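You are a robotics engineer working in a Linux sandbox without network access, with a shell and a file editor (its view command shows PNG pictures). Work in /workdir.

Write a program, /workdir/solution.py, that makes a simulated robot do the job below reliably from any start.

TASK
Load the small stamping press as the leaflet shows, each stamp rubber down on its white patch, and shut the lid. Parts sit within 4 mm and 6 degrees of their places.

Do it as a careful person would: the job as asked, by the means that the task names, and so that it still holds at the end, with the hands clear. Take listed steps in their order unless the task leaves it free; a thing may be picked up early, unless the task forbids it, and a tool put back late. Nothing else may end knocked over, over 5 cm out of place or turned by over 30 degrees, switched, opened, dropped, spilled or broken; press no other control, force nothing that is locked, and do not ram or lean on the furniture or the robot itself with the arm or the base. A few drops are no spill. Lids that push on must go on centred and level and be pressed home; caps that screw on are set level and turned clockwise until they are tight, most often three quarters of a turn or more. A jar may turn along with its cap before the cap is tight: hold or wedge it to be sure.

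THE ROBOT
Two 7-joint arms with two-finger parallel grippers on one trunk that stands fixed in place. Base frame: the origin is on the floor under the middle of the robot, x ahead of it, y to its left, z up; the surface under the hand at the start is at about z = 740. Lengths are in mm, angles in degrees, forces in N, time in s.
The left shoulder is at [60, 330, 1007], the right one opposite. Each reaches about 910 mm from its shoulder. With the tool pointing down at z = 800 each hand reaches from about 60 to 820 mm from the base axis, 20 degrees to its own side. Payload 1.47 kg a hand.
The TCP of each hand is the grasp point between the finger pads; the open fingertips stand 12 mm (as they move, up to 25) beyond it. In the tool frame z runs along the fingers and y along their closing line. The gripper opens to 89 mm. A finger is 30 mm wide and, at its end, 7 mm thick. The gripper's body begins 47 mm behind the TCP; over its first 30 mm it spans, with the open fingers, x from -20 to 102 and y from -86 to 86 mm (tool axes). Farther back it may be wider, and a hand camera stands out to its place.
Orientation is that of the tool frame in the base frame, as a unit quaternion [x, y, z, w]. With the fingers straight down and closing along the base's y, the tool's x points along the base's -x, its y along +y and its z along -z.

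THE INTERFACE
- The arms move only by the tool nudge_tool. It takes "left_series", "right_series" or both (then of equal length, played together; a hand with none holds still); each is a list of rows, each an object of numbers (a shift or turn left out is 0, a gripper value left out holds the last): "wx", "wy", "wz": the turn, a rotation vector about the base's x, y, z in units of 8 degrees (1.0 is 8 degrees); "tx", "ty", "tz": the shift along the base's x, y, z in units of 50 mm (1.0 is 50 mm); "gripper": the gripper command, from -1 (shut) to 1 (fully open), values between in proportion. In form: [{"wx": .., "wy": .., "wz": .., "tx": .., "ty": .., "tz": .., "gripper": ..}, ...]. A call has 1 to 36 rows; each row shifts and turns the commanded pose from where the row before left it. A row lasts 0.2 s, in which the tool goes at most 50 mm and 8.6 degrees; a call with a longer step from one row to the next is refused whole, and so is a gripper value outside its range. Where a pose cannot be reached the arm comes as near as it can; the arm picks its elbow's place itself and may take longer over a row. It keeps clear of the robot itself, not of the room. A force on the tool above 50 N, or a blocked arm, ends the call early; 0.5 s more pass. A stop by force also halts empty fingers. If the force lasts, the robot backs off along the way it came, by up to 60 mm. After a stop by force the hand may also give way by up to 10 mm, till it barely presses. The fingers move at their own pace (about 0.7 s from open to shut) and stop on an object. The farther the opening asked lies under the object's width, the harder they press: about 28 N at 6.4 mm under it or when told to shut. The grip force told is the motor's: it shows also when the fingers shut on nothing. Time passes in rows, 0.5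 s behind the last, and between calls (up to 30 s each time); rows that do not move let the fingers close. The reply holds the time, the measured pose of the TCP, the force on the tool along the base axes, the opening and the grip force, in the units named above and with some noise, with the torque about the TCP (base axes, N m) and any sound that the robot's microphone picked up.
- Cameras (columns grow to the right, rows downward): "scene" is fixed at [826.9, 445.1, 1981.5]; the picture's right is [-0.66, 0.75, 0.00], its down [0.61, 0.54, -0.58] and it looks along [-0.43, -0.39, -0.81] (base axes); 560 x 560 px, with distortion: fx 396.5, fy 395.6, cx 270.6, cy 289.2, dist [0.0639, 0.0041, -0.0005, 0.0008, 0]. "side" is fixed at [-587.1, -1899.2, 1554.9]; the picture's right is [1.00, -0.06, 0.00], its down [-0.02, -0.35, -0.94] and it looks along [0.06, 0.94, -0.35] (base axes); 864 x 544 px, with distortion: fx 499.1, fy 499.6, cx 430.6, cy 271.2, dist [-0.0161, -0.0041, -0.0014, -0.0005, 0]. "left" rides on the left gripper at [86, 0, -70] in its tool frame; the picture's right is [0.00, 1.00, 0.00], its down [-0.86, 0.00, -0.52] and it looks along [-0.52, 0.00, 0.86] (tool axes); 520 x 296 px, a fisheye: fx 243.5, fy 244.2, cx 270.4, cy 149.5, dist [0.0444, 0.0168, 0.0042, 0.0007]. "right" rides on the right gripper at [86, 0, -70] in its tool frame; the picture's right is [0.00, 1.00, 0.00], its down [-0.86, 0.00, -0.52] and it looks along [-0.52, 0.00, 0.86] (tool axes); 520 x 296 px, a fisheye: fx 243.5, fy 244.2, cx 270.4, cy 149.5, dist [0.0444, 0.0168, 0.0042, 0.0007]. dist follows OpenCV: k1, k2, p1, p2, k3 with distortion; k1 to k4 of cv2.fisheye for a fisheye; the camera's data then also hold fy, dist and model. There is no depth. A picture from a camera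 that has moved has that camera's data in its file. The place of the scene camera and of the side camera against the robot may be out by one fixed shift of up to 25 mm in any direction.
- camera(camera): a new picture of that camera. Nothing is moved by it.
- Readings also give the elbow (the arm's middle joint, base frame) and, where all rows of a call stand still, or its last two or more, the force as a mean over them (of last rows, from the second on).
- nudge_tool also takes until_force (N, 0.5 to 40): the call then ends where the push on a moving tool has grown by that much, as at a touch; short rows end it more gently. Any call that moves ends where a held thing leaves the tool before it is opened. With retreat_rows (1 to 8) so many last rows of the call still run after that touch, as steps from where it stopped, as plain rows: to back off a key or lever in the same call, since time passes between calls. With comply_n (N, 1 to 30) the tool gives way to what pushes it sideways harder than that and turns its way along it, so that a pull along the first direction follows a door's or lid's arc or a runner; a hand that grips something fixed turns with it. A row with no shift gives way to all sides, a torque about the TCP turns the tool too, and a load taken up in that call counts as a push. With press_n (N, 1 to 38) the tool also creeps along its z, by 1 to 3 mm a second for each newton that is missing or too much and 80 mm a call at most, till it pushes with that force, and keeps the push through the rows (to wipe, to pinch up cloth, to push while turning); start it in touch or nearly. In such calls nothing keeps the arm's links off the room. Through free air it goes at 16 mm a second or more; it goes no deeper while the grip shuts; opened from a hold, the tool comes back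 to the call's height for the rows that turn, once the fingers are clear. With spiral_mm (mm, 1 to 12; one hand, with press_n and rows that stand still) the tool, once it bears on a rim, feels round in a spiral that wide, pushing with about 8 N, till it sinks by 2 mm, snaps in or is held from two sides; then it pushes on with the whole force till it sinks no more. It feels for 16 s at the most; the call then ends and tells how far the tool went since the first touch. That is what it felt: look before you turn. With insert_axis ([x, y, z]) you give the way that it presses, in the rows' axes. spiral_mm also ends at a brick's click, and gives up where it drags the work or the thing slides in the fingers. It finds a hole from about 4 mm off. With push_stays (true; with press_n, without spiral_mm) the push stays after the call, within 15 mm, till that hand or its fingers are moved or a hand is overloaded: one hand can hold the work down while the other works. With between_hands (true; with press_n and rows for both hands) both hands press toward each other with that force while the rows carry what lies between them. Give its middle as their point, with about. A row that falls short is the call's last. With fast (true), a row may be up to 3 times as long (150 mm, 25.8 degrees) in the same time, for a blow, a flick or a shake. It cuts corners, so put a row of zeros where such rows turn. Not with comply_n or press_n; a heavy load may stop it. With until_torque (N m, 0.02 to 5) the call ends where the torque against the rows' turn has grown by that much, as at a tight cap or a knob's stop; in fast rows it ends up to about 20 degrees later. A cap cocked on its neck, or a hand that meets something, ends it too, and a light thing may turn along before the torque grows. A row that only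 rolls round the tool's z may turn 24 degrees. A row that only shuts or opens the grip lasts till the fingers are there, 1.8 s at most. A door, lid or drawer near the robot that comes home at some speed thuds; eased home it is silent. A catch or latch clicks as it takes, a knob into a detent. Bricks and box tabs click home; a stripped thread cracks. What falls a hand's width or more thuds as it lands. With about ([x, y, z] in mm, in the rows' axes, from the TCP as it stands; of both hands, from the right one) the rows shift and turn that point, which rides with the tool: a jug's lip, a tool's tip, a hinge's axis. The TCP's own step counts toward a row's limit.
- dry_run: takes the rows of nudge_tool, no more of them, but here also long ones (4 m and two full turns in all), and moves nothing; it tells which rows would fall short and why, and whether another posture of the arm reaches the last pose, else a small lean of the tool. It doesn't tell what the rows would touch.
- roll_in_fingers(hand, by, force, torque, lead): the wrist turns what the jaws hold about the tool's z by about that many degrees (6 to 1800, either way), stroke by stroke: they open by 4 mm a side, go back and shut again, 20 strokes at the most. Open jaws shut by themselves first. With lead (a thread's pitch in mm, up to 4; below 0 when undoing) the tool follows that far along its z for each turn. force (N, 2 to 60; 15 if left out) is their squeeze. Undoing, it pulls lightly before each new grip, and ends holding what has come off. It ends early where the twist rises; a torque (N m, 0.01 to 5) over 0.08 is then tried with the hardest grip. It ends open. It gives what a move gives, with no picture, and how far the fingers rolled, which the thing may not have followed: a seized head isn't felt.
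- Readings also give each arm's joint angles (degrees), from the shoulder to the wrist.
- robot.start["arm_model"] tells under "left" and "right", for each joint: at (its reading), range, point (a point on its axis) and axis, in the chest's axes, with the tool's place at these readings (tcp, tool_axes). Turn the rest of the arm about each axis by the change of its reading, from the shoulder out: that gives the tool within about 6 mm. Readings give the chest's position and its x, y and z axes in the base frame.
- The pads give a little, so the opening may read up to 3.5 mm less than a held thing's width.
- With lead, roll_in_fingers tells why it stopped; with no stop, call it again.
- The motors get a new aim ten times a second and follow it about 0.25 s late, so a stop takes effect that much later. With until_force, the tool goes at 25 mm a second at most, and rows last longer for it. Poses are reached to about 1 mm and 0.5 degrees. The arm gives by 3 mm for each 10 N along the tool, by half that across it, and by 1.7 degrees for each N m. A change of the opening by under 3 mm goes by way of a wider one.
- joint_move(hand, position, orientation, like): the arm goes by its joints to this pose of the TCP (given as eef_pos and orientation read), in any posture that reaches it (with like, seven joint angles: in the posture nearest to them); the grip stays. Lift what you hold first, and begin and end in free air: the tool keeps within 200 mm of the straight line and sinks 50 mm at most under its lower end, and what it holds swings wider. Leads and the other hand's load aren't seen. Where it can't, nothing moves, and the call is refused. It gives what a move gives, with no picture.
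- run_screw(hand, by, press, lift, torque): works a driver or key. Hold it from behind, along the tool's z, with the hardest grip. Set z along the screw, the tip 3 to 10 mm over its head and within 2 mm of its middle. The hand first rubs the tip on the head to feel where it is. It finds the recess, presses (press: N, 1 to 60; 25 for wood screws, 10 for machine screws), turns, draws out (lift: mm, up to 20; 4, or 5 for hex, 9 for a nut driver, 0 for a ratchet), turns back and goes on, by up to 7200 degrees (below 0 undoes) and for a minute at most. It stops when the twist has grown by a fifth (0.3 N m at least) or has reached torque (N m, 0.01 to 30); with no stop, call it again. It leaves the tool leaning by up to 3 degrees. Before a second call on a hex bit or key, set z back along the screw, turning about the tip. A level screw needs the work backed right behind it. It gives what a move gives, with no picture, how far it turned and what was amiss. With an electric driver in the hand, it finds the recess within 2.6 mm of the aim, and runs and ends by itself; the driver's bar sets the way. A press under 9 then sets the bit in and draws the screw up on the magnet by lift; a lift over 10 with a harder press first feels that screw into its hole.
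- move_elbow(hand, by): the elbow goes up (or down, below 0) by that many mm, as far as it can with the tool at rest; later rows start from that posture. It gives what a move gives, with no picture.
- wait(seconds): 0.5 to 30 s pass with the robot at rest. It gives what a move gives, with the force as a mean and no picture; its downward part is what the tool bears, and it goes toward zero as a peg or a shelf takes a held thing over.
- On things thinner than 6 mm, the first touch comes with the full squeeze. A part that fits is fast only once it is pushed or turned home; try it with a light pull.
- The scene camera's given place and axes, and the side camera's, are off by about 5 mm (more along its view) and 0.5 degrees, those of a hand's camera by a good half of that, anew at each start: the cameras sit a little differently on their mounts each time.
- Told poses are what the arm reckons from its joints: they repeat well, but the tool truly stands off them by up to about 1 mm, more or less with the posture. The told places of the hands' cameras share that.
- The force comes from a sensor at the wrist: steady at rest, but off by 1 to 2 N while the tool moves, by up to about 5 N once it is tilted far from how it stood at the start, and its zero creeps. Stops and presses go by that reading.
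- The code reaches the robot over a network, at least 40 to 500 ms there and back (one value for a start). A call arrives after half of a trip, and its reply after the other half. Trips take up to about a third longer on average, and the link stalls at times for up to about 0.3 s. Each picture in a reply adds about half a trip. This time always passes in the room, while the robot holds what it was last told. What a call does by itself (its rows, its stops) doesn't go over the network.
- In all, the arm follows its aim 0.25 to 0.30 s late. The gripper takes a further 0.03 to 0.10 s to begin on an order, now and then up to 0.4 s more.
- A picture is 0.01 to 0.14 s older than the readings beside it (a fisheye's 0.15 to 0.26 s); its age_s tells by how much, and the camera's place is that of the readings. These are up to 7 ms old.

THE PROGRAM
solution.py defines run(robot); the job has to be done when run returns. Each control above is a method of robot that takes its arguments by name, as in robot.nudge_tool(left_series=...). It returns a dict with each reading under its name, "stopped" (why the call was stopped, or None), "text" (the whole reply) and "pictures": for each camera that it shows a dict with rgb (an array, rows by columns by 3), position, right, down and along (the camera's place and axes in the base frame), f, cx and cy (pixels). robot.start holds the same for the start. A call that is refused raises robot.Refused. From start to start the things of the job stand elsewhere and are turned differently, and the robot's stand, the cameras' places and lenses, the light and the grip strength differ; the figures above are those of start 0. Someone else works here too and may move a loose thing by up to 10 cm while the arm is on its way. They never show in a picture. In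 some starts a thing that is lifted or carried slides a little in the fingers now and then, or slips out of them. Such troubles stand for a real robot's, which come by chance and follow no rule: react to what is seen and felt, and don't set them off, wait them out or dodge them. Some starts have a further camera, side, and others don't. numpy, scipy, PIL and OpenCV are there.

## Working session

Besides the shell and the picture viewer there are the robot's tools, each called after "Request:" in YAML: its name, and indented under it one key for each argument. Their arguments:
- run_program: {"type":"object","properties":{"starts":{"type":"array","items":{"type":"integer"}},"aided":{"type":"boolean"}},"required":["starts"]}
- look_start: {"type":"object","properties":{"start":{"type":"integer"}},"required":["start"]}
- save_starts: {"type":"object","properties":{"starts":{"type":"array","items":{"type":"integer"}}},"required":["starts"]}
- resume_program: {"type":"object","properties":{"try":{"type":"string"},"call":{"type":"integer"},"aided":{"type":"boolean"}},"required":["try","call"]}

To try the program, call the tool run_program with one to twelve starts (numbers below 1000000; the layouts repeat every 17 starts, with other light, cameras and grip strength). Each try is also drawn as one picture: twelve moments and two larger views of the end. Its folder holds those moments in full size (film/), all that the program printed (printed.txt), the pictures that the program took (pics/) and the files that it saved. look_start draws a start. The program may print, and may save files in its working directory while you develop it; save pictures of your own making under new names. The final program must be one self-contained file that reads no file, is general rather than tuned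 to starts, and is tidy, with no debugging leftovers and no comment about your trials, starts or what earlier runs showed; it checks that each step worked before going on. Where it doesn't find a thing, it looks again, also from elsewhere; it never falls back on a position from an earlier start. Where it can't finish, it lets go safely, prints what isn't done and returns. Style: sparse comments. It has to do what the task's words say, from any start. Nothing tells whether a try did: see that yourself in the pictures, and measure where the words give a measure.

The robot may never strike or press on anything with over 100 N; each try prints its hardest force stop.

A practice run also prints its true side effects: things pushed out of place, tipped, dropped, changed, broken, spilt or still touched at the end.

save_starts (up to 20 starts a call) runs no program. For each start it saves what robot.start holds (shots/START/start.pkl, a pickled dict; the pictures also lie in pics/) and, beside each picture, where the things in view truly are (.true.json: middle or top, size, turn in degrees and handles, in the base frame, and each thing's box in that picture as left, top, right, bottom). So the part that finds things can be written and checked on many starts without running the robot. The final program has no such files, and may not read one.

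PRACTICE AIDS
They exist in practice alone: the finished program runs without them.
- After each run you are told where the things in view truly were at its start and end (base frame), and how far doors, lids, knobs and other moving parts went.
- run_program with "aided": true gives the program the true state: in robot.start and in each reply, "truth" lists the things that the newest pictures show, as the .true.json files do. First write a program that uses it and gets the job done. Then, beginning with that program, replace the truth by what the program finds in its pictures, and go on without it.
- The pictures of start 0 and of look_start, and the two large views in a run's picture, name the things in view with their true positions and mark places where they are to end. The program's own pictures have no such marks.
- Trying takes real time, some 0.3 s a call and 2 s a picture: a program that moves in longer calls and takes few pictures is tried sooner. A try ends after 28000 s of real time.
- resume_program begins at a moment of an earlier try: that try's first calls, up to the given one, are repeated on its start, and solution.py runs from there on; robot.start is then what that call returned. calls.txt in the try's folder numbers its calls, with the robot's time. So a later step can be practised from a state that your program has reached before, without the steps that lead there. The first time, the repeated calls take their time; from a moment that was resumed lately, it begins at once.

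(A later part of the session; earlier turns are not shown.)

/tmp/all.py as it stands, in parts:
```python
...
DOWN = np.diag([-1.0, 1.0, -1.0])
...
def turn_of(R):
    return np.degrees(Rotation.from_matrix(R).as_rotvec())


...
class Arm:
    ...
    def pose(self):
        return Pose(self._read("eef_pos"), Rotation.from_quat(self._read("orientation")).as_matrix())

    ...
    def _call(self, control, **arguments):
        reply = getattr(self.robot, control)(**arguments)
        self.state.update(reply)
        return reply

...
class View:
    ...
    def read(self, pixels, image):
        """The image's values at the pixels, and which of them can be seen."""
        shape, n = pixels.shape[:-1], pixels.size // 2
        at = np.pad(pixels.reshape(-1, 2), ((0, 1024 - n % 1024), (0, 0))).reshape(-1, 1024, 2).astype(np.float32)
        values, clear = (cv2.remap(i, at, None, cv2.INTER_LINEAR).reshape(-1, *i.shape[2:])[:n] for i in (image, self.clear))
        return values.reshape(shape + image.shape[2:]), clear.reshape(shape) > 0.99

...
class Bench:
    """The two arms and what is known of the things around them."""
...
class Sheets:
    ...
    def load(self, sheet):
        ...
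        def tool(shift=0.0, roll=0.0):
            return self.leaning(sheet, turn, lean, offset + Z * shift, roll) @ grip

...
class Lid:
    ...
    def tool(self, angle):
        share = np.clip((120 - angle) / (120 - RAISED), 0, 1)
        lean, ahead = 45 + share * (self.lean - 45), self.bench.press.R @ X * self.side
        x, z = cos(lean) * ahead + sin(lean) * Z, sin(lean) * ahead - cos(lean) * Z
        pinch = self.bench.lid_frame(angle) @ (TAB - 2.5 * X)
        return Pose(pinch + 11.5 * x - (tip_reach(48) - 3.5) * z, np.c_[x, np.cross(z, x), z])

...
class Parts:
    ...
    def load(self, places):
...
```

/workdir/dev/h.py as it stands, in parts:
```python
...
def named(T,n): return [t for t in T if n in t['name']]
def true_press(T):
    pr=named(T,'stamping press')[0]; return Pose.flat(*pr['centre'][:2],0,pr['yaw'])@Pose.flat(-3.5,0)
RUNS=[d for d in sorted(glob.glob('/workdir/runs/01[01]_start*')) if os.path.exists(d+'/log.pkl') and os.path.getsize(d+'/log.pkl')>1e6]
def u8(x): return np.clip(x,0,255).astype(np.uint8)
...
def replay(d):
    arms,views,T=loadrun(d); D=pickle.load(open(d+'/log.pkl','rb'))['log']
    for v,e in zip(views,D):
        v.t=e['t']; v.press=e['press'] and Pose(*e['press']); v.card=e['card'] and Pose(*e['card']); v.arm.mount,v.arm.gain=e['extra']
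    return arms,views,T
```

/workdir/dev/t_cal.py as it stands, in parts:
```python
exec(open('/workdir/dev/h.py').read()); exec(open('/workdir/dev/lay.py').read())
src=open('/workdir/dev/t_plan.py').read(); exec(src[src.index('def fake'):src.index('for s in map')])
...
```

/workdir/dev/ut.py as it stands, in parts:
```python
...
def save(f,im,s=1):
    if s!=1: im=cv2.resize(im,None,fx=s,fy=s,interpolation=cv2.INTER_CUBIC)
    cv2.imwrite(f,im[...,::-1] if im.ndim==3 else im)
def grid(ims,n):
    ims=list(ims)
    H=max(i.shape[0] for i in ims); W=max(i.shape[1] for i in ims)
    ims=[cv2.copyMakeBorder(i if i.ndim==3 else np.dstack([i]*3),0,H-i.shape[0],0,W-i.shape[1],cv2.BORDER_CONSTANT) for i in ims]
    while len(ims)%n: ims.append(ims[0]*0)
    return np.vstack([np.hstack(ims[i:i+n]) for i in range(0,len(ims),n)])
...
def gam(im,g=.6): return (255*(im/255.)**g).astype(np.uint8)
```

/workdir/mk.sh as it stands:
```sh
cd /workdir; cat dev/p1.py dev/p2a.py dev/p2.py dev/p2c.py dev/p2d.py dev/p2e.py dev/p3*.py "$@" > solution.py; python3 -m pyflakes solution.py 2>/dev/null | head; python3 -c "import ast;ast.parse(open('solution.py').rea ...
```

```bash
cd /workdir; grep -h -E "^[0-9]+ (out|hover) .*hand\[" runs/02[0128]_start*/trace.txt | grep -E "o[0-4]\.[0-9] " | cut -c1-110 | awk '{print}' | head -90
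```

```text
124 out None  r o4.0 |thick  hand[ 1.  -0.3 72.9] y72 t90
131 hover  r o4.0 |thick  hand[ 0.5 -0.3 72.4] y72 t78 |press  [  94.6 -232.4  873. ] y-179 t0
226 out None  r o1.6 |magnet hand[ 1.6  0.2 70.8] y-70 t90
234 hover  r o1.6 |magnet hand[ 1.2  0.7 70.9] y68 t78
321 out None  r o1.2 |lilac  hand[ 1.3 -0.5 54.4] y-89 t89
327 hover  r o1.2 |lilac  hand[ 0.7  0.2 54.4] y71 t78
100 out None  r o4.0 |thick  hand[ 0.1  1.5 72.3] y-74 t90
108 hover  r o4.0 |thick  hand[-0.2 -0.4 72.8] y85 t50 |press  [-227.7 -151.   873. ] y100 t0
181 out None  r o1.5 |magnet hand[-0.3 -0.3 69.8] y-85 t89
189 hover  r o1.5 |magnet hand[-1.4  1.1 77. ] y86 t50
259 out None  r o1.2 |lilac  hand[ 1.1 -0.6 51.3] y86 t90
266 hover  r o1.2 |lilac  hand[ 0.3 -0.2 51.9] y83 t60
130 out None  r o4.1 |thick  hand[ 1.7  0.1 73.2] y78 t90
140 hover  r o4.1 |thick  hand[ 0.8  0.9 73.1] y85 t50
240 out None  r o1.7 |magnet hand[ 2.  -0.2 72.5] y-75 t90
248 hover  r o1.7 |magnet hand[-0.2  0.5 72.1] y84 t50
338 out None  r o1.4 |lilac  hand[-1.7  0.2 54. ] y-87 t89
348 hover  r o1.4 |lilac  hand[-1.  -0.6 54.1] y85 t50
100 out None  r o4.0 |thick  hand[-0.4 -0.1 73. ] y-42 t90
107 hover  r o4.0 |thick  hand[-0.4 -0.2 72.5] y85 t50
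184 out stopped in row 1 (right hand): the held thing left  r o0.0 |magnet hand[ -0.9  -0.6 102.9] y-90 t91
211 out None  r o1.6 |magnet hand[ 1.   0.6 70. ] y-7 t90
218 hover  r o1.6 |magnet hand[ 0.6 -0.1 70.4] y86 t50
284 out None  r o1.2 |lilac  hand[ 0.3 -0.1 52.3] y-83 t90
292 hover  r o1.2 |lilac  hand[-0.2 -0.8 52.6] y85 t50
104 out None  r o4.0 |thick  hand[-0.3 -0.  73.4] y-36 t90
112 hover  r o4.0 |thick  hand[-0.2  0.1 73.4] y85 t50 |press  [ 120.2 -284.5  873. ] y-175 t0 |roof s hand[ 6
193 out None  r o1.5 |magnet hand[ 0.1 -0.9 73.4] y-88 t89
200 hover  r o1.5 |magnet hand[ 0.3  0.7 73.6] y86 t50
278 out None  r o1.2 |lilac  hand[ 0.  -0.3 53. ] y-76 t89 |sheet  hand[  0.9  41.5 165.2] y-90 t0
284 hover  r o1.2 |lilac  hand[ 0.3  0.6 53.1] y85 t50
100 out None  r o3.9 |thick  hand[ 0.7 -0.4 73.6] y-28 t90
107 hover  r o3.9 |thick  hand[-1.4 -0.  77. ] y87 t50
184 out None  r o1.7 |magnet hand[ 0.6  0.2 72.7] y-89 t89
192 hover  r o1.7 |magnet hand[-0.8  0.3 72.5] y85 t50
273 out None  r o1.1 |lilac  hand[ 0.1 -0.  51.5] y83 t90
281 hover  r o1.1 |lilac  hand[-0.6  0.2 56.8] y85 t50
94 out None  r o3.9 |thick  hand[ 0.3  1.3 73. ] y85 t91
105 hover  r o3.9 |thick  hand[ 0.1 -0.8 75.6] y85 t50 |press  [-216.2 -127.5  873. ] y119 t0
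242 out None  r o1.6 |magnet hand[ 1.1 -0.9 72.1] y-87 t92
251 hover  r o1.6 |magnet hand[-2.8  0.7 78.4] y89 t50
91 out None  r o4.1 |thick  hand[ 1.1 -1.2 73.4] y81 t90
95 hover  r o4.1 |thick  hand[ 0.9 -0.4 74.3] y85 t50 |press  [ 15.5 227.  873. ] y0 t0
174 out None  r o1.5 |magnet hand[ 1.2 -0.1 72. ] y-80 t90
179 hover  r o1.5 |magnet hand[ 0.3  0.1 72.7] y86 t51
251 out None  r o1.2 |lilac  hand[ 1.4 -0.2 53.2] y-86 t89
256 hover  r o1.2 |lilac  hand[ 0.7 -0.3 53.1] y85 t50
113 out None  r o3.8 |thick  hand[-0.8  0.3 73.8] y-72 t90
123 hover  r o3.8 |thick  hand[-0.9 -0.  78.7] y86 t50 |press  [-103.6 -243.2  873. ] y149 t0
205 out None  r o1.8 |magnet hand[-0.3  0.8 70.4] y65 t90
215 hover  r o1.8 |magnet hand[ 0.1 -0.3 70.9] y85 t50
367 out None  r o1.0 |lilac  hand[-0.4  0.9 54.9] y-88 t90
376 hover  r o1.0 |lilac  hand[-0.1 -0.3 55.1] y85 t50
95 out None  r o4.0 |thick  hand[-0.5  0.7 72.4] y-69 t90
101 hover  r o4.0 |thick  hand[-0.3 -0.8 73.1] y85 t50
232 out None  r o1.6 |magnet hand[-0.3  0.3 72. ] y-85 t89
239 hover  r o1.6 |magnet hand[-0.5 -0.3 71.9] y85 t50
319 out None  r o1.2 |lilac  hand[-0.7  0.1 51.5] y-56 t90
326 hover  r o1.2 |lilac  hand[ 0.1 -0.5 52.3] y85 t50
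120 out None  r o4.0 |thick  hand[ 0.2  0.4 73.3] y14 t90
126 hover  r o4.0 |thick  hand[-0.2  0.2 73.2] y85 t50
278 out None  r o1.5 |magnet hand[ 0.7  0.3 69.5] y-82 t90
284 hover  r o1.5 |magnet hand[ 0.4  0.9 69.9] y85 t50
372 out None  r o1.1 |lilac  hand[ 0.2  0.1 54.9] y90 t89
379 hover  r o1.1 |lilac  hand[-0.5  0.2 54.9] y85 t50
```

```bash
cd /workdir; grep -v REFUSED runs/028_start34/trace.txt | cut -c1-200 | head -120; grep -c REFUSED runs/028_start*/trace.txt
```

```text
95 pinch None  r o3.9
100 out None  r o3.9 |thick  hand[ 0.7 -0.4 73.6] y-28 t90
107 track False 0.94 1.1 -0.07  r o3.9
107 hover  r o3.9 |thick  hand[-1.4 -0.  77. ] y87 t50
115 side None 1.6  r o3.9 |thick  [-11.7  -3.5 811. ] y-4 t50
117 pushed -0.39  r o3.9
117 pushed -0.39  r o3.9
117 pushed -0.39  r o3.9
119 floor None -3.5  r o3.9 |thick  [-12.1   1.5 803. ] y1 t49
132 ladder 2.7 None  r o50.1 |thick  [ -3.2   0.6 766. ] y0 t15
135 ladder None  r o50.1 |thick  [  0.4   0.7 746. ] y0 t0
145 track False 0.99 1.4 0.11  r o88.8
155 feel [0. 0.] -0.64  r o0.0
180 pinch None  r o1.7 |magnet hand[ 0.3  0.2 72.5] y-90 t90
184 out None  r o1.7 |magnet hand[ 0.6  0.2 72.7] y-89 t89
192 track False 0.95 1.4 -0.10  r o1.7
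192 hover  r o1.7 |magnet hand[-0.8  0.3 72.5] y85 t50
200 side None 3.1  r o1.7 |magnet [ -7.7  -4.8 814. ] y-5 t50
202 pushed 0.22  r o1.7
202 pushed 0.22  r o1.7
202 pushed 0.22  r o1.7
205 floor None 0.83  r o1.7 |magnet [ -8.2   0.2 805. ] y0 t50
221 ladder 18.9 1.6  r o50.1 |magnet [ -2.3   0.1 764. ] y0 t12
224 ladder None  r o50.1 |magnet [ -1.    0.4 749. ] y0 t0
234 track False 0.99 0.93 0.12  r o88.8
244 feel [0. 0.] -1.2  r o0.0
270 pinch None  r o1.1
273 out None  r o1.1 |lilac  hand[ 0.1 -0.  51.5] y83 t90
281 track False 0.97 0.83 -0.12  r o1.1
281 hover  r o1.1 |lilac  hand[-0.6  0.2 56.8] y85 t50
290 slid [61.3  0.   0. ]  r o1.1
293 side stopped in row 18 (right hand): the force on the t 2.5  r o1.1 |lilac  [-19.5 -19.8 799. ] y-4 t50
295 pushed 0.17  r o1.1
295 pushed 0.17  r o1.1
295 pushed 0.17  r o1.1
297 floor None -1.0  r o1.1 |lilac  [-19.6 -16.2 794. ] y1 t49
314 ladder 19.2 None  r o50.4 |lilac  [-18.8 -16.8 757. ] y0 t8
317 ladder None  r o50.4 |lilac  [-18.2 -15.9 750. ] y0 t0
326 track False 0.93 1.2 0.17  r o88.8
326 card [-17.6 -15.9  -0. ] 0.06  r o88.8
338 slide [-1.4 -3.1  0. ] None  r o0.0 |lilac  [-18.4 -18.1 750. ] y0 t0
343 track False 0.97 0.24 -0.12  r o88.8
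343 card [-17.8 -17.6  -0. ] 0.16  r o88.8
343 known [('magne', 0.95, 709.0, 147.0), ('e sta', 0.92, 697.0, 236.0), ('e but', 0.93, 697.0, 301.0), ('e dai', 0.91, 697.0, 366.0), ('e gre', 0.84, 628.0, 250.0), ('magne', 0.97, 772.0, 289.0), ('m
370 inspect a magnet [774.7 286.8 742.8] 159 [-0. -0.  1.] 1.0  l o88.8
375 refit a magnet 1.0 0.26 0.30  l o20.4
384 down 0.93 12 21 1.2  l o20.4
386 held  l o12.0 |press  [-200.5 -307.6  873. ] y147 t0
394 track False 0.99 1.8 0.17  l o12.0
394 hover True  l o12.0 |teal m hand[-7.  -0.5 26.2] y0 t0
401 put [-0.7  0.3 -0.6]  l o12.0 |teal m hand[-6.4 -0.2 26.4] y-0 t0
406 track False 0.99 0.30 0.05  l o16.8
406 refit a magnet 1.0 0.57 0.10  l o16.8
406 sits a magnet 1.2 0.22 0.00 -0.87 
414 inspect a magnet [710.1 145.6 742.9] 24 [-0. -0.  1.] 1.0  l o16.8
421 refit a magnet 0.94 0.47 -0.54  l o20.7
428 down 1.1 12 21 0.00  l o20.7
430 held  l o12.0
437 track False 0.95 0.07 0.04  l o12.0
437 hover True  l o12.0 |teal m hand[-0.1  0.  24.1] y-0 t1
446 put [-0.4 -0.4 -0.2]  l o12.0 |teal m hand[ 0.2 -0.4 24.5] y-0 t0 |lilac  hand[ 29.  -87.5  27.6] y-0 t0
451 track False 1.0 0.18 -0.11  l o17.1
451 refit a magnet 1.0 1.0 0.16  l o17.1
451 sits a magnet 2.6 0.43 0.00 -1.5 
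457 inspect a magnet [420.8 -16.3 752.8] 122 [0. 0. 1.] 1.0  l o17.1
457 sits a magnet 2.1 0.43 -0.52 -1.3 
466 inspect a magnet [530.1 408.1 749.5] 55 [-0.2  0.   1. ] 0.95  l o17.1
470 refit a magnet 1.0 0.55 0.31  l o20.7
476 down 3.8 12 21 0.00  l o20.7
482 miss the fingers got no hold of a magnet 
488 inspect a magnet [528.6 413.3 747.1] 36 [-0.2  0.   1. ] 0.97  l o20.7
496 refit a magnet 0.95 0.48 0.16  l o20.7
501 down 6.2 12 21 0.00  l o20.7
503 miss the fingers got no hold of a magnet 
508 inspect a magnet [528.8 413.3 747. ] 36 [-0.2 -0.   1. ] 1.0  l o20.7
513 refit a magnet 1.0 0.65 -0.03  l o16.8
522 down 2.0 12 17 3.1  l o16.8
525 held  l o12.3 |teal m hand[28.9  0.  23.5] y1 t16
536 put [ 0.1 -0.4  8.3]  l o12.3 |teal m hand[28.4  0.9 23.7] y-0 t8
548 inspect a magnet [530.2 274.2 750.8] 35 [0. 0. 1.] 1.0  l o17.1
553 refit a magnet 1.0 0.35 -0.34  l o21.3
562 down 0.86 12 21 0.00  l o21.3
565 held  l o12.0 |teal m hand[-1.   0.2 23.7] y0 t0
570 track False 0.99 0.86 -0.07  l o12.0
570 hover True  l o12.0 |teal m hand[-0.7 -0.2 23.4] y-0 t0
576 put [-0.3  0.3  0.2]  l o12.0 |teal m hand[ 44.3 -34.9  25. ] y90 t0 |teal m hand[-0.8 -0.6 23.9] y-0 t0 |teal m hand[ 43.6 -88.4  24.9] y90 t0 |lilac  hand[-44.2 -63.2  27.8] y90 t0 |magnet hand[
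581 track False 0.99 0.42 0.01  l o16.8
581 refit a magnet 0.94 0.88 0.29  l o16.8
581 sits a magnet 0.96 0.44 0.00 -0.78  |teal m [ 45.5  25.7 753. ] y-90 t0
588 inspect a magnet [599.8 460.8 743.5] 164 [-0. -0.  1.] 1.0  l o16.8
594 refit a magnet 1.0 0.62 -0.07  l o48.7
601 down -0.66 40 49.0 3.0  l o49.3
604 held  l o40.0 |teal m hand[ 9.2  0.1 22. ] y90 t0
610 track False 0.94 1.7 -0.10  l o40.0
610 hover True  l o40.0 |teal m hand[ 8.8 -0.3 21.6] y90 t0
619 put [-0.2  0.1  0. ]  l o40.0 |small  [  3.5   0.  749. ] y0 t0 |teal m hand[ 7.8 -0.  22.5] y90 t4 |teal m hand[ -24.9 -137.6   22.9] y-0 t0 |teal m hand[ 12.1 -89.5  22.6] y90 t0 |teal m hand[ -
625 track False 1.00 4.7 -0.24  l o45.1
625 refit a magnet 0.80 5.9 -1.7  l o45.1
625 sits a magnet 6.2 1.4 0.00 2.9  |small  [  3.5   0.  749. ] y0 t0 |teal m [ 43.1 -68.1 755. ] y-89 t4 |teal m [ 10.9  72.5 753. ] y-179 t0 |teal m [ 49.5  26.  753. ] y-89 t0 |teal m [-42.1  71.7 
632 inspect a magnet [520.4  79.6 754.4] -148 [0. 0. 1.] 1.0  l o45.1
632 sits a magnet 6.9 1.1 1.1 2.8 
638 inspect a magnet [520.   79.5 754.3] -148 [0. 0. 1.] 1.0  l o45.1
642 refit a magnet 1.0 0.20 0.34  l o21.3
650 down 0.00 12 21 0.00  l o21.3
652 held  l o12.0 |teal m hand[ 0.3  0.4 24.5] y-0 t4
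655 track False 1.00 0.31 0.02  l o12.0
655 hover True  l o12.0 |teal m hand[-0.2  0.5 23.9] y0 t5
663 put [-0.7 -0.9  0.5]  l o12.0 |small  [  3.5  -0.  749. ] y0 t0 |teal m hand[ 0.3  0.2 24.2] y0 t4 |teal m hand[-138.    33.1   25. ] y-90 t0 |teal m hand[-89.5  -5.   23.9] y0 t0 |teal m hand[-13
668 track False 0.89 7.7 0.55  l o16.8
668 refit a magnet 1.0 4.0 0.38  l o16.8
668 sits a magnet 3.6 0.17 0.00 2.2  |small  [  3.5   0.  749. ] y0 t0 |teal m [ 42.2 -60.7 755. ] y-90 t4 |teal m [ 11.3  72.9 753. ] y-180 t0 |teal m [ 49.9  25.2 753. ] y-90 t0 |teal m [-42.   74.4
674 inspect a magnet [509.6  75.6 754.1] -148 [0. 0. 1.] 1.0  l o16.8
674 sits a magnet 3.7 0.16 0.78 2.1 
680 inspect a magnet [509.7  75.5 754.4] -148 [0. 0. 1.] 1.0  l o16.8
685 refit a magnet 1.0 0.21 0.02  l o20.7
692 down -0.21 12 21 0.00  l o20.7
694 held  l o12.3 |teal m hand[ 0.5  0.5 22.9] y-0 t5 |lilac  hand[-47.5  60.2  27.4] y90 t0
698 track False 0.90 0.06 0.00  l o12.3
698 hover True  l o12.3 |teal m hand[ 0.1 -0.2 22.9] y-0 t5
706 put [0.6 0.2 0.9]  l o12.0 |small  [  3.5   0.  749. ] y0 t0 |teal m hand[ 0.6  1.  23.6] y0 t4 |teal m hand[-137.    36.7   25.9] y-89 t0 |teal m hand[-89.5  -5.6  25. ] y0 t0 |teal m hand[-137.6
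runs/028_start34/trace.txt:0
runs/028_start35/trace.txt:10
runs/028_start38/trace.txt:0
runs/028_start39/trace.txt:0
runs/028_start45/trace.txt:0
runs/028_start47/trace.txt:1
runs/028_start48/trace.txt:0
runs/028_start50/trace.txt:0
```

```bash
cd /workdir; grep -v REFUSED runs/028_start34/trace.txt | cut -c1-420 | sed -n 96,140p; awk '$2>605 && $2<712' runs/028_start34/calls.txt | cut -c1-150
```

```text
619 put [-0.2  0.1  0. ]  l o40.0 |small  [  3.5   0.  749. ] y0 t0 |teal m hand[ 7.8 -0.  22.5] y90 t4 |teal m hand[ -24.9 -137.6   22.9] y-0 t0 |teal m hand[ 12.1 -89.5  22.6] y90 t0 |teal m hand[ -78.5 -137.1   23.2] y-0 t0 |lilac  hand[-53.9 -48.4  27. ] y-0 t0 |magnet hand[-36.6 -64.6  27.9] y-0 t0 |thick  hand[-36.9 -66.   30.9] y-0 t0
625 track False 1.00 4.7 -0.24  l o45.1
625 refit a magnet 0.80 5.9 -1.7  l o45.1
625 sits a magnet 6.2 1.4 0.00 2.9  |small  [  3.5   0.  749. ] y0 t0 |teal m [ 43.1 -68.1 755. ] y-89 t4 |teal m [ 10.9  72.5 753. ] y-179 t0 |teal m [ 49.5  26.  753. ] y-89 t0 |teal m [-42.1  71.7 753. ] y-179 t0 |lilac  [-16.7 -18.2 750. ] y0 t0 |magnet [  1.3   0.2 749. ] y1 t0 |thick  [ -0.6  -1.  746. ] y0 t0
632 inspect a magnet [520.4  79.6 754.4] -148 [0. 0. 1.] 1.0  l o45.1
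632 sits a magnet 6.9 1.1 1.1 2.8 
638 inspect a magnet [520.   79.5 754.3] -148 [0. 0. 1.] 1.0  l o45.1
642 refit a magnet 1.0 0.20 0.34  l o21.3
650 down 0.00 12 21 0.00  l o21.3
652 held  l o12.0 |teal m hand[ 0.3  0.4 24.5] y-0 t4
655 track False 1.00 0.31 0.02  l o12.0
655 hover True  l o12.0 |teal m hand[-0.2  0.5 23.9] y0 t5
663 put [-0.7 -0.9  0.5]  l o12.0 |small  [  3.5  -0.  749. ] y0 t0 |teal m hand[ 0.3  0.2 24.2] y0 t4 |teal m hand[-138.    33.1   25. ] y-90 t0 |teal m hand[-89.5  -5.   23.9] y0 t0 |teal m hand[-137.1   86.6   25.3] y-90 t0 |lilac  hand[-46.3  61.9  28.4] y89 t0 |magnet hand[-64.4  43.6  29.2] y-90 t0 |thick  hand[-64.9  44.4  32.2] y-90 t0
668 track False 0.89 7.7 0.55  l o16.8
668 refit a magnet 1.0 4.0 0.38  l o16.8
668 sits a magnet 3.6 0.17 0.00 2.2  |small  [  3.5   0.  749. ] y0 t0 |teal m [ 42.2 -60.7 755. ] y-90 t4 |teal m [ 11.3  72.9 753. ] y-180 t0 |teal m [ 49.9  25.2 753. ] y-90 t0 |teal m [-42.   74.4 753. ] y-180 t0 |lilac  [-17.2 -14.2 750. ] y0 t0 |magnet [  0.4   0.7 749. ] y0 t0 |thick  [ -1.    0.4 746. ] y0 t0
674 inspect a magnet [509.6  75.6 754.1] -148 [0. 0. 1.] 1.0  l o16.8
674 sits a magnet 3.7 0.16 0.78 2.1 
680 inspect a magnet [509.7  75.5 754.4] -148 [0. 0. 1.] 1.0  l o16.8
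685 refit a magnet 1.0 0.21 0.02  l o20.7
692 down -0.21 12 21 0.00  l o20.7
694 held  l o12.3 |teal m hand[ 0.5  0.5 22.9] y-0 t5 |lilac  hand[-47.5  60.2  27.4] y90 t0
698 track False 0.90 0.06 0.00  l o12.3
698 hover True  l o12.3 |teal m hand[ 0.1 -0.2 22.9] y-0 t5
706 put [0.6 0.2 0.9]  l o12.0 |small  [  3.5   0.  749. ] y0 t0 |teal m hand[ 0.6  1.  23.6] y0 t4 |teal m hand[-137.    36.7   25.9] y-89 t0 |teal m hand[-89.5  -5.6  25. ] y0 t0 |teal m hand[-137.6   90.5   26.6] y-89 t0 |lilac  hand[-45.8  60.4  28.6] y89 t0 |magnet hand[-64.3  46.5  30.6] y-90 t0 |thick  hand[-64.6  45.1  33.6] y-90 t0
712 track False 0.99 3.9 0.15  l o17.1
712 refit a magnet 1.0 2.3 0.41  l o17.1
712 sits a magnet 4.7 0.42 0.00 2.1  |small  [  3.5   0.  749. ] y0 t0 |teal m [ 42.6 -65.7 755. ] y-90 t4 |teal m [ 10.   72.6 753. ] y-179 t0 |teal m [ 50.8  24.7 753. ] y-89 t0 |teal m [-44.4  72.4 753. ] y-179 t0 |lilac  [-17.1 -17.8 750. ] y0 t0 |magnet [ -0.6  -1.  749. ] y0 t0 |thick  [  0.7  -0.6 746. ] y0 t0
718 inspect a magnet [506.4  74.7 754.3] -147 [0. 0. 1.] 1.0  l o17.1
718 sits a magnet 4.3 0.34 1.0 1.9 
724 inspect a magnet [506.6  74.7 754.4] -147 [0. 0. 1.] 1.0  l o17.1
728 refit a magnet 1.0 0.46 0.11  l o21.3
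738 down -0.43 12 21 0.00  l o21.3
740 held  l o12.3 |teal m hand[-1.   0.4 23.2] y-0 t5 |teal m hand[-138.3   31.2   25.3] y90 t0 |teal m hand[-90.3  -9.5  25.2] y-0 t0 |teal m hand[-138.9   85.1   25.4] y-89 t0 |magnet hand[-66.1  42.2  29.3] y90 t0 |thick  hand[-66.1  42.2  32.3] y90 t0
744 track False 0.87 0.80 -0.36  l o12.3
744 hover True  l o12.3 |teal m hand[-0.9  0.5 23.4] y-0 t5
751 put [-0.2  0.3 -0.2]  l o12.3 |small  [  3.5   0.  749. ] y0 t0 |teal m hand[-0.3  0.4 23.5] y-0 t6 |teal m hand[-133.9   34.5   24.6] y-89 t0 |teal m hand[-86.7  -6.7  24.5] y1 t0 |teal m hand[-134.7   88.3   24.7] y-89 t0 |lilac  hand[-45.5  62.9  27.6] y-89 t0 |magnet hand[-61.2  44.7  28.6] y90 t0 |thick  hand[-62.6  45.   31.6] y-89 t0
756 track False 0.90 0.23 1.3  l o17.1
756 refit a magnet 1.0 0.99 0.33  l o17.1
756 sits a magnet 0.69 0.98 0.00 0.01  |teal m [ 45.8 -60.6 754. ] y-90 t6 |lilac  [-16.5 -17.  750. ] y1 t0
762 track False 0.94 1.1 -0.12  l o88.8
762 refit a magnet 1.0 2.4 -0.05  l o88.8
762 sits a magnet 3.5 0.17 0.00 -2.8 
768 inspect a magnet [434.6 -71.1 752.6] 123 [0. 0. 1.] 1.0  l o88.8
768 sits a magnet 4.0 0.29 -0.67 -3.1 
369 609.3 s nudge_tool
370 610.5 s wait
371 610.6 s camera
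372 612.1 s nudge_tool
373 613.1 s nudge_tool
374 614.0 s nudge_tool
375 615.0 s nudge_tool
376 616.7 s nudge_tool
377 619.3 s nudge_tool
378 620.9 s nudge_tool
379 622.4 s nudge_tool
380 623.5 s nudge_tool
381 624.7 s wait
382 624.9 s camera
383 628.0 s joint_move
384 629.1 s wait
385 629.3 s camera
386 630.9 s nudge_tool
387 632.1 s wait
388 632.3 s camera
389 634.0 s joint_move
390 635.2 s wait
391 635.4 s camera
392 637.0 s nudge_tool
393 638.2 s wait
394 638.4 s camera
395 640.3 s nudge_tool
396 641.4 s joint_move
397 642.5 s wait
398 642.7 s camera
399 644.0 s nudge_tool
400 645.7 s nudge_tool
401 649.5 s nudge_tool
402 650.6 s nudge_tool
403 651.7 s nudge_tool
404 653.0 s nudge_tool
405 654.1 s nudge_tool
406 655.3 s wait
407 655.5 s camera
408 656.9 s nudge_tool
409 657.8 s nudge_tool
410 658.7 s nudge_tool
411 660.5 s nudge_tool
412 662.7 s nudge_tool
413 664.6 s nudge_tool
414 666.1 s nudge_tool
415 667.2 s nudge_tool
416 668.4 s wait
417 668.6 s camera
418 670.2 s joint_move
419 671.4 s wait
420 671.5 s camera
421 673.2 s nudge_tool
422 674.3 s wait
423 674.5 s camera
424 676.2 s joint_move
425 677.4 s wait
426 677.6 s camera
427 679.2 s nudge_tool
428 680.4 s wait
429 680.5 s camera
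430 682.5 s nudge_tool
431 683.6 s joint_move
432 684.8 s wait
433 685.0 s camera
434 686.2 s nudge_tool
435 687.9 s nudge_tool
436 691.7 s nudge_tool
437 692.9 s nudge_tool
438 694.0 s nudge_tool
439 695.3 s nudge_tool
440 696.4 s nudge_tool
441 697.6 s wait
442 697.8 s camera
443 699.2 s nudge_tool
444 700.2 s nudge_tool
445 701.1 s nudge_tool
446 702.0 s nudge_tool
447 703.7 s nudge_tool
448 706.2 s nudge_tool
449 708.1 s nudge_tool
450 709.6 s nudge_tool
451 710.7 s nudge_tool
452 711.9 s wait
```

```bash
cd /workdir; ls runs/028_start34 runs/028_start34/film; ls runs/028_start34/pics | wc -l; ls runs/028_start34/pics | sed -n 300,330p; cat dev/e8.py
```

```text
runs/028_start34:
calls.txt
film
film.png
log.pkl
pics
printed.txt
solution.py
trace.txt

runs/028_start34/film:
00_0s.png
01_43s.png
02_91s.png
03_139s.png
04_228s.png
05_324s.png
06_503s.png
07_688s.png
08_849s.png
09_995s.png
10_1232s.png
11_1298s.png
318
875_left.png
885_left.json
885_left.png
890_left.json
890_left.png
893_left.json
893_left.png
896_left.json
896_left.png
899_left.json
899_left.png
902_left.json
902_left.png
907_right.json
907_right.png
923_right.json
923_right.png
925_scene.json
925_scene.png
import pickle
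np.set_printoptions(suppress=True,precision=2,linewidth=200)
def run(robot):
    st=pickle.load(open('/workdir/shots/0/start.pkl','rb')); st.update(robot.start); st.pop('pictures',None)
    robot.start=st
    b=Bench(robot); a=b.left
    def heart():
        a._call('camera',camera='left'); h=[t for t in a.state['truth'] if 'heart' in t['name']]
        if not h: a._call('camera',camera='scene'); h=[t for t in a.state['truth'] if 'heart' in t['name']]
        return h[0]['centre'][0]
    def rows(os,move=0.0):
        a._call('nudge_tool',left_series=[dict(gripper=float(np.clip(o/44.5-1,-1,1)),tz=move/50) for o in os])
    w=a.opening
    a.follow(a.aim+Z*0.5,speed=20); a.follow(a.aim+Y*23,speed=20); a.follow(a.aim+-X*30,speed=20)
    out=[]
    for gap,o,hold in [(3.5,5,0)]*4+[(5,5,0)]*3+[(2.5,3.5,0)]*3+[(0,5,w-3.3)]*4+[(2.5,5,w-3.3)]*2:
        a.grip(hold)
        h=heart(); a.follow(a.aim+-X*(a.pose.p[0]-h-32.5+1),speed=10); h=heart()
        if gap: a.follow(a.aim+X*gap,speed=10)
        x=a.pose.p[0]; f=a.state['left_gripper_force']
        rows([w+o])
        out.append(f'gap {x-h-32.5:.1f} +{o} grip {f} pushed {h-heart():.0f}')
        if hold: rows([w+9])
    print('\n'.join(out))
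```

```bash
cd /workdir; cat > /tmp/a.py <<'E'
exec(open('/workdir/dev/h.py').read())
arms,views,T=replay('runs/028_start34')
sel=[v for v in views if 575<v.t<760]
for v in sel:
    pr=named(v.truth,'stamping press')
    print(f'{v.t:.0f}',v.tag,v.tool.p,turn_of(v.tool.R@DOWN.T).round(),v.opening,pr and (pr[0]['centre'],pr[0]['yaw']))
ims=[gam(u8(v.rgb),.8) for v in sel if 608<v.t<626 or 654<v.t<669]
save(grid(ims,2))
E
python3 /tmp/a.py; cat dev/ut.py
```

```text
581 fill [439.1  37.3 827.8] [ 0.  0. 32.] 16.8 ([484.0, 15.0, 749.0], 122.0)
585 close_views [587.4 509.5 823.4] [ -0.   0. 165.] 16.8 ([484.0, 15.0, 749.0], 122.0)
588 close_views [564.1 422.6 823.2] [ -0.   0. 165.] 16.8 ([484.0, 15.0, 749.0], 122.0)
594 pick [597.2 451.9 806.9] [  -0.    0. -106.] 48.7 ([484.0, 15.0, 749.0], 122.0)
610 shift [520.9  77.8 806.6] [ -0.  -0. -58.] 40.0 ([484.0, 15.0, 749.0], 122.0)
625 fill [520.7  75.9 826.2] [  0.   0. -58.] 45.1 ([482.0, 10.0, 749.0], 121.0)
629 close_views [477.6 107.1 828.3] [   0.   -0. -150.] 45.1 ([482.0, 10.0, 749.0], 121.0)
632 close_views [522.8  29.3 828.3] [   0.   -0. -150.] 45.1 ([482.0, 10.0, 749.0], 121.0)
635 close_views [478.1 105.8 829.9] [   0.   -0. -148.] 45.1 ([482.0, 10.0, 749.0], 121.0)
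638 close_views [525.9  30.1 829.3] [   0.   -0. -148.] 45.1 ([482.0, 10.0, 749.0], 121.0)
642 pick [519.6  79.9 819. ] [   0.   -0. -148.] 21.3 ([482.0, 10.0, 749.0], 121.0)
655 shift [513.   79.6 806.9] [  -0.   -0. -148.] 12.0 ([482.0, 10.0, 749.0], 121.0)
668 fill [512.7  78.9 828.6] [   0.    1. -149.] 16.8 ([478.0, 10.0, 749.0], 122.0)
671 close_views [467.  101.7 828.2] [   0.   -0. -148.] 16.8 ([478.0, 10.0, 749.0], 122.0)
674 close_views [514.7  25.7 828.3] [   0.   -0. -148.] 16.8 ([478.0, 10.0, 749.0], 122.0)
677 close_views [467.  101.9 829.1] [   0.   -0. -148.] 16.8 ([478.0, 10.0, 749.0], 122.0)
680 close_views [514.8  25.7 829.2] [   0.   -0. -148.] 16.8 ([478.0, 10.0, 749.0], 122.0)
685 pick [509.3  75.3 818.8] [  -0.   -0. -148.] 20.7 ([478.0, 10.0, 749.0], 122.0)
698 shift [505.   76.6 806.9] [   0.    0. -148.] 12.3 ([478.0, 10.0, 749.0], 122.0)
712 fill [505.5  76.4 827.8] [   0.   -0. -148.] 17.1 ([471.0, 6.0, 749.0], 122.0)
715 close_views [463.6 100.6 828. ] [   0.   -0. -147.] 17.1 ([471.0, 6.0, 749.0], 122.0)
718 close_views [512.2  25.2 827.8] [   0.   -0. -147.] 17.1 ([471.0, 6.0, 749.0], 122.0)
721 close_views [463.5 100.7 829.1] [   0.   -0. -147.] 17.1 ([471.0, 6.0, 749.0], 122.0)
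724 close_views [511.4  25.2 829.1] [   0.   -0. -147.] 17.1 ([471.0, 6.0, 749.0], 122.0)
728 pick [506.3  74.5 819.1] [   0.   -0. -147.] 21.3 ([471.0, 6.0, 749.0], 122.0)
744 shift [501.5  74.9 807.4] [  -0.   -0. -148.] 12.3 ([471.0, 6.0, 749.0], 122.0)
756 fill [500.6  75.1 827.4] [  -0.    0. -148.] 17.1 ([471.0, 7.0, 749.0], 122.0)
import sys,json,glob,os,cv2,numpy as np
sys.path.insert(0,'/workdir/dev')
from base import Cam
def load(f):
    d=json.load(open(f[:-4]+'.json')); d['rgb']=cv2.imread(f)[...,::-1].copy(); return Cam(d)
def save(f,im,s=1):
    if s!=1: im=cv2.resize(im,None,fx=s,fy=s,interpolation=cv2.INTER_CUBIC)
    cv2.imwrite(f,im[...,::-1] if im.ndim==3 else im)
def grid(ims,n):
    ims=list(ims)
    H=max(i.shape[0] for i in ims); W=max(i.shape[1] for i in ims)
    ims=[cv2.copyMakeBorder(i if i.ndim==3 else np.dstack([i]*3),0,H-i.shape[0],0,W-i.shape[1],cv2.BORDER_CONSTANT) for i in ims]
    while len(ims)%n: ims.append(ims[0]*0)
    return np.vstack([np.hstack(ims[i:i+n]) for i in range(0,len(ims),n)])
def ruled(im,x0,y1,res,step=10,lab=20):
    im=im.copy(); H,W=im.shape[:2]; ov=im.copy()
    for x in np.arange(np.ceil(x0/step)*step,x0+W*res,step):
        u=int(round((x-x0)/res-.5)); cv2.line(ov,(u,0),(u,H),(255,255,0),1)
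    for y in np.arange(np.floor(y1/step)*step,y1-H*res,-step):
        v=int(round((y1-y)/res-.5)); cv2.line(ov,(0,v),(W,v),(255,255,0),1)
    im=cv2.addWeighted(im,.8,ov,.2,0)
    for x in np.arange(np.ceil(x0/lab)*lab,x0+W*res,lab):
        cv2.putText(im,'%d'%x,(int((x-x0)/res)-8,12),0,.4,(255,255,0),1)
    for y in np.arange(np.floor(y1/lab)*lab,y1-H*res,-lab):
        cv2.putText(im,'%d'%y,(0,int((y1-y)/res)+4),0,.4,(255,255,0),1)
    return im
def gam(im,g=.6): return (255*(im/255.)**g).astype(np.uint8)Traceback (most recent call last):
  File "/tmp/a.py", line 8, in <module>
    save(grid(ims,2))
    ~~~~^^^^^^^^^^^^^
TypeError: save() missing 1 required positional argument: 'im'
```

```bash
cd /workdir; cat > dev/e9.py <<'E'
import pickle
np.set_printoptions(suppress=True,precision=1,linewidth=200)
def run(robot):
    st=pickle.load(open('/workdir/shots/0/start.pkl','rb')); st.update(robot.start); st.pop('pictures',None)
    robot.start=st
    b=Bench(robot); a=b.left
    def tell(tag):
        a._call('camera',camera='left'); T=a.state['truth']
        pr=[t for t in T if 'stamping press' in t['name']]
        m=sorted([t for t in T if 'teal magnet' in t['name']],key=lambda t:np.linalg.norm(a.pose.p-t['centre']))
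        g=[t for t in T if 'grid' in t['name']]
        print(tag,a.pose.p,a.force,pr and pr[0]['centre'],[(t['centre'],t['tilt']) for t in m[:2]],g and (g[0]['centre'][2],g[0]['tilt']))
    tell('s')
    for i in range(9):
        a._call('nudge_tool',left_series=[dict(tz=-0.5/50)]*2); tell(i)
E
sh mk.sh dev/e9.py
```

```text
(no output)
```

Request:
resume_program:
  try: "028_start34"
  call: 376
  aided: true

```text
start 34: the program ran to its end; ended at 630 s after 19 calls; force stops 0; side effects: wp magnet0 is still touched; picture: runs/029_start34/film.png
truly, at the start (base frame, mm): small stamping press middle [484.0, 15.0, 749.0], turned 122.0 degrees; daisy rubber stamp middle [695.0, 362.0, 752.0], turned 90.0 degrees; butterfly rubber stamp middle [695.0, 298.0, 752.0], turned 90.0 degrees; star rubber stamp middle [697.0, 234.0, 752.0], turned 90.0 degrees; leaf rubber stamp middle [628.0, 370.0, 752.0], turned 90.0 degrees; heart rubber stamp middle [628.0, 322.0, 752.0], turned 90.0 degrees; greeting rubber stamp middle [628.0, 248.0, 752.0], turned 90.0 degrees; teal magnet middle [599.0, 461.0, 744.0], turned -16.0 degrees; teal magnet middle [710.0, 146.0, 744.0], turned -157.0 degrees; teal magnet middle [531.0, 409.0, 751.0], turned 55.0 degrees; teal magnet middle [775.0, 287.0, 744.0], turned -21.0 degrees; lilac card panel middle [618.0, -277.0, 803.0], turned -98.0 degrees; magnetic grid sheet middle [613.0, -316.0, 820.0], turned -98.0 degrees; thick foam pad middle [608.0, -356.0, 820.0], turned 82.0 degrees; small press lid middle [384.0, 176.0, 760.0], turned to 178.0 degrees (shut 0.0, open 178.0); sheet holder middle [613.0, -316.0, 756.0], turned -98.0 degrees
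truly, at the end (base frame, mm): small stamping press middle [483.0, 10.0, 749.0], turned 121.0 degrees; daisy rubber stamp middle [695.0, 362.0, 752.0], turned 90.0 degrees; butterfly rubber stamp middle [695.0, 298.0, 752.0], turned 90.0 degrees; star rubber stamp middle [697.0, 234.0, 752.0], turned 90.0 degrees; leaf rubber stamp middle [628.0, 370.0, 752.0], turned 90.0 degrees; heart rubber stamp middle [628.0, 322.0, 752.0], turned 90.0 degrees; greeting rubber stamp middle [628.0, 248.0, 752.0], turned 90.0 degrees; teal magnet middle [520.0, 78.0, 754.0], turned 32.0 degrees; teal magnet middle [408.0, -28.0, 753.0], turned -61.0 degrees; teal magnet middle [437.0, 35.0, 753.0], turned 32.0 degrees; teal magnet middle [445.0, -68.0, 753.0], turned -59.0 degrees; lilac card panel middle [509.0, 1.0, 750.0], turned 121.0 degrees; magnetic grid sheet middle [484.0, 6.0, 749.0], turned 121.0 degrees; thick foam pad middle [485.0, 6.0, 746.0], turned 121.0 degrees; small press lid middle [385.0, 172.0, 760.0], turned to 178.0 degrees (shut 0.0, open 178.0); stamp board middle [610.0, 300.0, 744.0], turned -90.0 degrees
truly, parts that move: small press lid turns from 0 (shut) to 178 (open) degrees: 178 at the start, 177.9 to 178 on the way, 178 at the end
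s [520.9  76.4 782.2] [ 0.2 -0.3  0. ] [484.0, 15.0, 749.0] [([516.0, 84.0, 761.0], 0), ([440.0, 37.0, 753.0], 0)] (749.0, 0)
0 [520.9  76.4 781.4] [ 0.1  0.  -0.2] [484.0, 15.0, 749.0] [([516.0, 84.0, 760.0], 0), ([440.0, 37.0, 753.0], 0)] (749.0, 0)
1 [520.6  76.5 780.3] [-0.2 -0.3 -0.1] [484.0, 15.0, 749.0] [([516.0, 84.0, 759.0], 0), ([440.0, 37.0, 753.0], 0)] (749.0, 0)
2 [520.8  76.4 779.4] [ 0.2  0.  -0.1] [484.0, 15.0, 749.0] [([516.0, 84.0, 758.0], 0), ([440.0, 37.0, 753.0], 0)] (749.0, 0)
3 [520.9  76.5 778.2] [ 0.2 -0.2 -0.2] [484.0, 15.0, 749.0] [([516.0, 84.0, 757.0], 0), ([440.0, 37.0, 753.0], 0)] (749.0, 0)
4 [520.8  76.5 777.2] [ 0.1 -0.2  0.1] [484.0, 15.0, 749.0] [([516.0, 84.0, 756.0], 0), ([440.0, 37.0, 753.0], 0)] (749.0, 0)
5 [520.   75.8 776.7] [ 1.3  1.2 -1. ] [483.0, 14.0, 749.0] [([516.0, 82.0, 754.0], 4), ([438.0, 39.0, 754.0], 0)] (749.0, 0)
6 [520.3  74.5 777.2] [-2.4 -3.6  3.7] [484.0, 12.0, 749.0] [([518.0, 80.0, 754.0], 4), ([438.0, 36.0, 753.0], 0)] (749.0, 0)
7 [519.8  74.6 776.4] [2.6 6.  7.5] [483.0, 11.0, 749.0] [([518.0, 78.0, 754.0], 4), ([439.0, 37.0, 753.0], 0)] (749.0, 0)
8 [520.8  75.6 775.9] [-1.9 -1.6  5. ] [483.0, 10.0, 749.0] [([519.0, 78.0, 754.0], 4), ([439.0, 37.0, 753.0], 0)] (749.0, 0)
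```

```bash
cd /workdir; for s in 39 47; do echo == $s; grep -E "^[0-9]+ (card|put|sits a mag|refit a mag|down|slide|END|track)|END" runs/028_start$s/trace.txt | awk '/ card /{f=1} f' | awk '/the star/{exit} {print}' | cut -c1-210 | head -52; done
```

```text
== 39
300 card [-18.3 -17.1   0. ] 0.22  r o88.7
334 refit a magnet 1.0 0.19 -0.04  l o19.6
340 down 0.67 12 19.4 1.0  l o19.6
354 put [-0.2  0.1 -0.2]  l o12.1 |teal m hand[-9.1 -0.2 24.2] y-0 t0 |slotte hand[-29.4 -82.6 244.2] y59 t0
373 refit a magnet 1.0 0.54 0.77  r o20.7
382 down 0.04 12 21 2.5  r o20.7
390 track False 0.98 2.1 -0.38  r o12.1
399 put [-0.   0.7  0.6]  r o12.1 |teal m hand[-12.6  -0.3  25.5] y0 t2 |lilac  hand[-36.9 -88.7  16.4] y-1 t0 |magnet hand[-52.4 -71.    8.6] y-1 t0
403 track False 0.81 1.9 0.24  r o17.2
403 refit a magnet 1.0 1.0 0.41  r o17.2
403 sits a magnet 3.2 0.39 0.00 -1.8  |teal m [-43.5  70.  753. ] y1 t0
413 sits a magnet 3.6 0.39 0.23 -2.1 
428 refit a magnet 1.0 0.38 -0.21  r o21.2
435 down 0.08 12 21.0 3.5  r o21.2
441 track False 0.81 0.77 -0.10  r o12.1
448 put [-0.2  0.4  0.7]  r o12.1 |teal m hand[-13.9  -0.1  26.4] y-1 t0
452 track False 0.82 0.60 -0.05  r o17.2
452 refit a magnet 1.0 0.26 -0.32  r o17.2
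452 sits a magnet 1.8 0.26 0.00 -0.30 
471 refit a magnet 1.0 0.01 0.16  r o21.2
476 down 7.8 12 21 2.5  r o21.2
494 refit a magnet 1.0 1.7 0.07  l o45.2
502 down -0.29 40 45 5.5  l o45.2
518 put [-0.5 -0.1 -1.7]  l o40.0 |teal m hand[-13.1   0.4  22.4] y89 t0
538 refit a magnet 0.88 0.63 0.94  r o21.2
547 down -0.40 12 21 2.5  r o21.2
556 track False 0.75 1.0 0.16  r o12.1
564 put [-0.1  0.1  0.2]  r o12.4 |teal m hand[-11.4  -0.1  25.8] y0 t5 |magnet hand[ -3.6 -67.9  36.6] y-1 t0
569 track False 0.78 0.53 0.12  r o17.2
569 refit a magnet 1.0 0.77 0.83  r o17.2
569 sits a magnet 1.2 0.93 0.00 0.08 
582 refit a magnet 0.88 0.70 0.56  r o21.2
592 down -0.38 12 21 0.00  r o21.2
607 put [0.2 0.  1. ]  r o12.1 |teal m hand[ 0.   0.2 23.4] y0 t5
619 refit a magnet 1.0 0.30 0.30  r o21.2
628 down -1.2 12 21 0.00  r o21.2
636 track False 0.90 1.7 -0.41  r o12.1
644 put [ 0.6 -0.   1.3]  r o12.1 |teal m hand[ 42.6 -34.   25.2] y-89 t5 |teal m hand[-0.6 -0.3 25. ] y-0 t0
649 track False 0.89 0.12 -0.05  r o17.2
649 refit a magnet 0.97 0.81 0.52  r o17.2
649 sits a magnet 1.3 0.79 0.00 -0.84  |teal m [ 45.5  26.  754. ] y-90 t6
666 refit a magnet 1.0 0.93 0.00  l o48.8
673 down -2.0 40 49 3.2  l o49.1
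691 put [-1.1 -0.6 -1. ]  l o40.0 |teal m hand[-4.9  0.4 22.8] y-90 t90
707 refit a magnet 1.0 0.53 -0.00  l o49.1
717 down -1.4 40 49 3.1  l o49.1
734 put [-0.2 -0.1 -1.6]  l o40.0 |teal m hand[-9.6  0.8 19.8] y90 t36
755 refit a magnet 1.0 0.61 0.77  r o21.2
764 down 0.64 12 21 0.00  r o21.2
773 track False 0.95 1.0 0.25  r o12.1
782 put [ 0.5 -0.5 -0.4]  r o12.1 |teal m hand[ 0.1 -0.9 24.3] y0 t1
786 track False 0.93 0.30 0.06  r o17.2
== 47
420 card [-17.9 -15.5  -0. ] 0.17  r o88.5
433 slide [-1.1 -3.5  0. ] None  r o0.0 |lilac  [-17.9 -17.3 750. ] y0 t0 |thick  [  1.3   0.2 746. ] y0 t0
439 track False 0.97 0.19 -0.03  r o88.9
439 card [-18.  -17.1  -0. ] 0.23  r o88.9
473 refit a magnet 1.0 0.24 -0.01  l o21.3
480 down 0.46 12 21.0 0.00  l o21.3
492 track False 0.99 0.89 0.11  l o11.9
502 put [-0.  -0.1  0.4]  l o12.2 |small  [  3.5   0.  749. ] y0 t0 |teal m hand[ 0.   0.4 24.1] y-1 t6 |lilac  hand[-26.3 -86.5  28.3] y-1 t0 |magnet hand[-44.  -68.1  29.3] y-1 t0 |thick  hand[-44.  -68.1  32
508 track False 0.87 1.5 -0.20  l o17.1
508 refit a magnet 1.0 0.18 -0.33  l o17.1
508 sits a magnet 3.0 0.13 0.00 -1.2 
515 sits a magnet 2.8 0.28 -0.36 -1.3 
529 refit a magnet 1.0 0.72 -0.01  l o21.3
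536 down 1.1 12 21.0 0.00  l o21.3
543 track False 0.67 0.52 -0.25  l o11.9
553 put [-0.1  0.1  1.6]  l o11.9 |teal m hand[ 0.4  0.4 25.3] y-0 t2 |lilac  hand[-24.3 -86.1  29.3] y-0 t0
558 track False 0.91 1.1 0.13  l o17.1
558 refit a magnet 0.97 0.91 0.32  l o17.1
558 sits a magnet 0.86 0.41 0.00 0.03 
572 refit a magnet 1.0 0.28 -0.18  l o21.3
578 down 8.1 12 21 0.00  l o20.6
592 refit a magnet 1.0 0.21 -0.46  l o17.1
598 down 8.4 12 17 2.5  l o17.1
618 refit a magnet 1.0 1.5 -0.15  r o44.8
629 down 1.4 40 45 5.5  r o44.8
656 refit a magnet 1.0 0.35 0.32  r o16.8
664 down -0.09 12 17 0.00  r o16.8
682 put [ 0.2 -0.5  0.3]  r o11.9 |teal m hand[ 0.5  0.3 24.7] y0 t0
697 refit a magnet 1.0 0.48 -0.20  r o20.6
706 down 0.22 12 21 0.00  r o21.3
714 track False 0.96 0.39 -0.23  r o11.9
722 put [0.4 0.2 1.4]  r o11.9 |teal m hand[ 0.8  0.4 25.1] y0 t0
728 track False 0.93 0.01 0.03  r o17.1
728 refit a magnet 1.0 1.2 0.02  r o17.1
728 sits a magnet 2.4 0.23 0.00 -1.3  |teal m [ 12.8  69.6 754. ] y-180 t5 |teal m [-43.3  70.5 754. ] y0 t5
744 refit a magnet 1.0 1.3 0.16  l o21.3
753 down 0.33 12 21 0.00  l o21.3
762 track False 0.62 1.2 0.08  l o11.9
770 put [-0.2 -0.1 -0. ]  l o11.9 |teal m hand[-0.8  0.3 24.7] y-0 t0 |teal m hand[-43.1  34.   23.7] y90 t5 |teal m hand[-42.6  89.8  23.7] y90 t5 |magnet hand[25.8 46.5 28.7] y90 t0
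776 track False 0.64 0.21 0.09  l o17.1
776 refit a magnet 0.89 1.3 0.56  l o17.1
776 sits a magnet 1.6 0.70 0.00 -0.94 
793 refit a magnet 1.0 0.85 -0.00  l o48.6
801 down -1.6 40 49 3.1  l o48.6
820 put [-0.  -0.  -1.4]  l o39.9 |teal m hand[-9.7  0.7 20.2] y89 t35
843 refit a magnet 1.0 0.92 0.30  l o20.6
854 down 0.99 12 21 1.2  l o20.6
864 track False 0.82 0.80 0.01  l o11.9
875 put [ 0.6 -0.2 -0.5]  l o11.9 |teal m hand[-8.2 -0.2 26.1] y0 t1 |teal m hand[-95.2  -1.    2.2] y0 t0
881 track False 0.79 0.09 0.04  l o16.8
881 refit a magnet 1.0 0.34 0.05  l o16.8
881 sits a magnet 1.3 0.24 0.00 -0.96 
```

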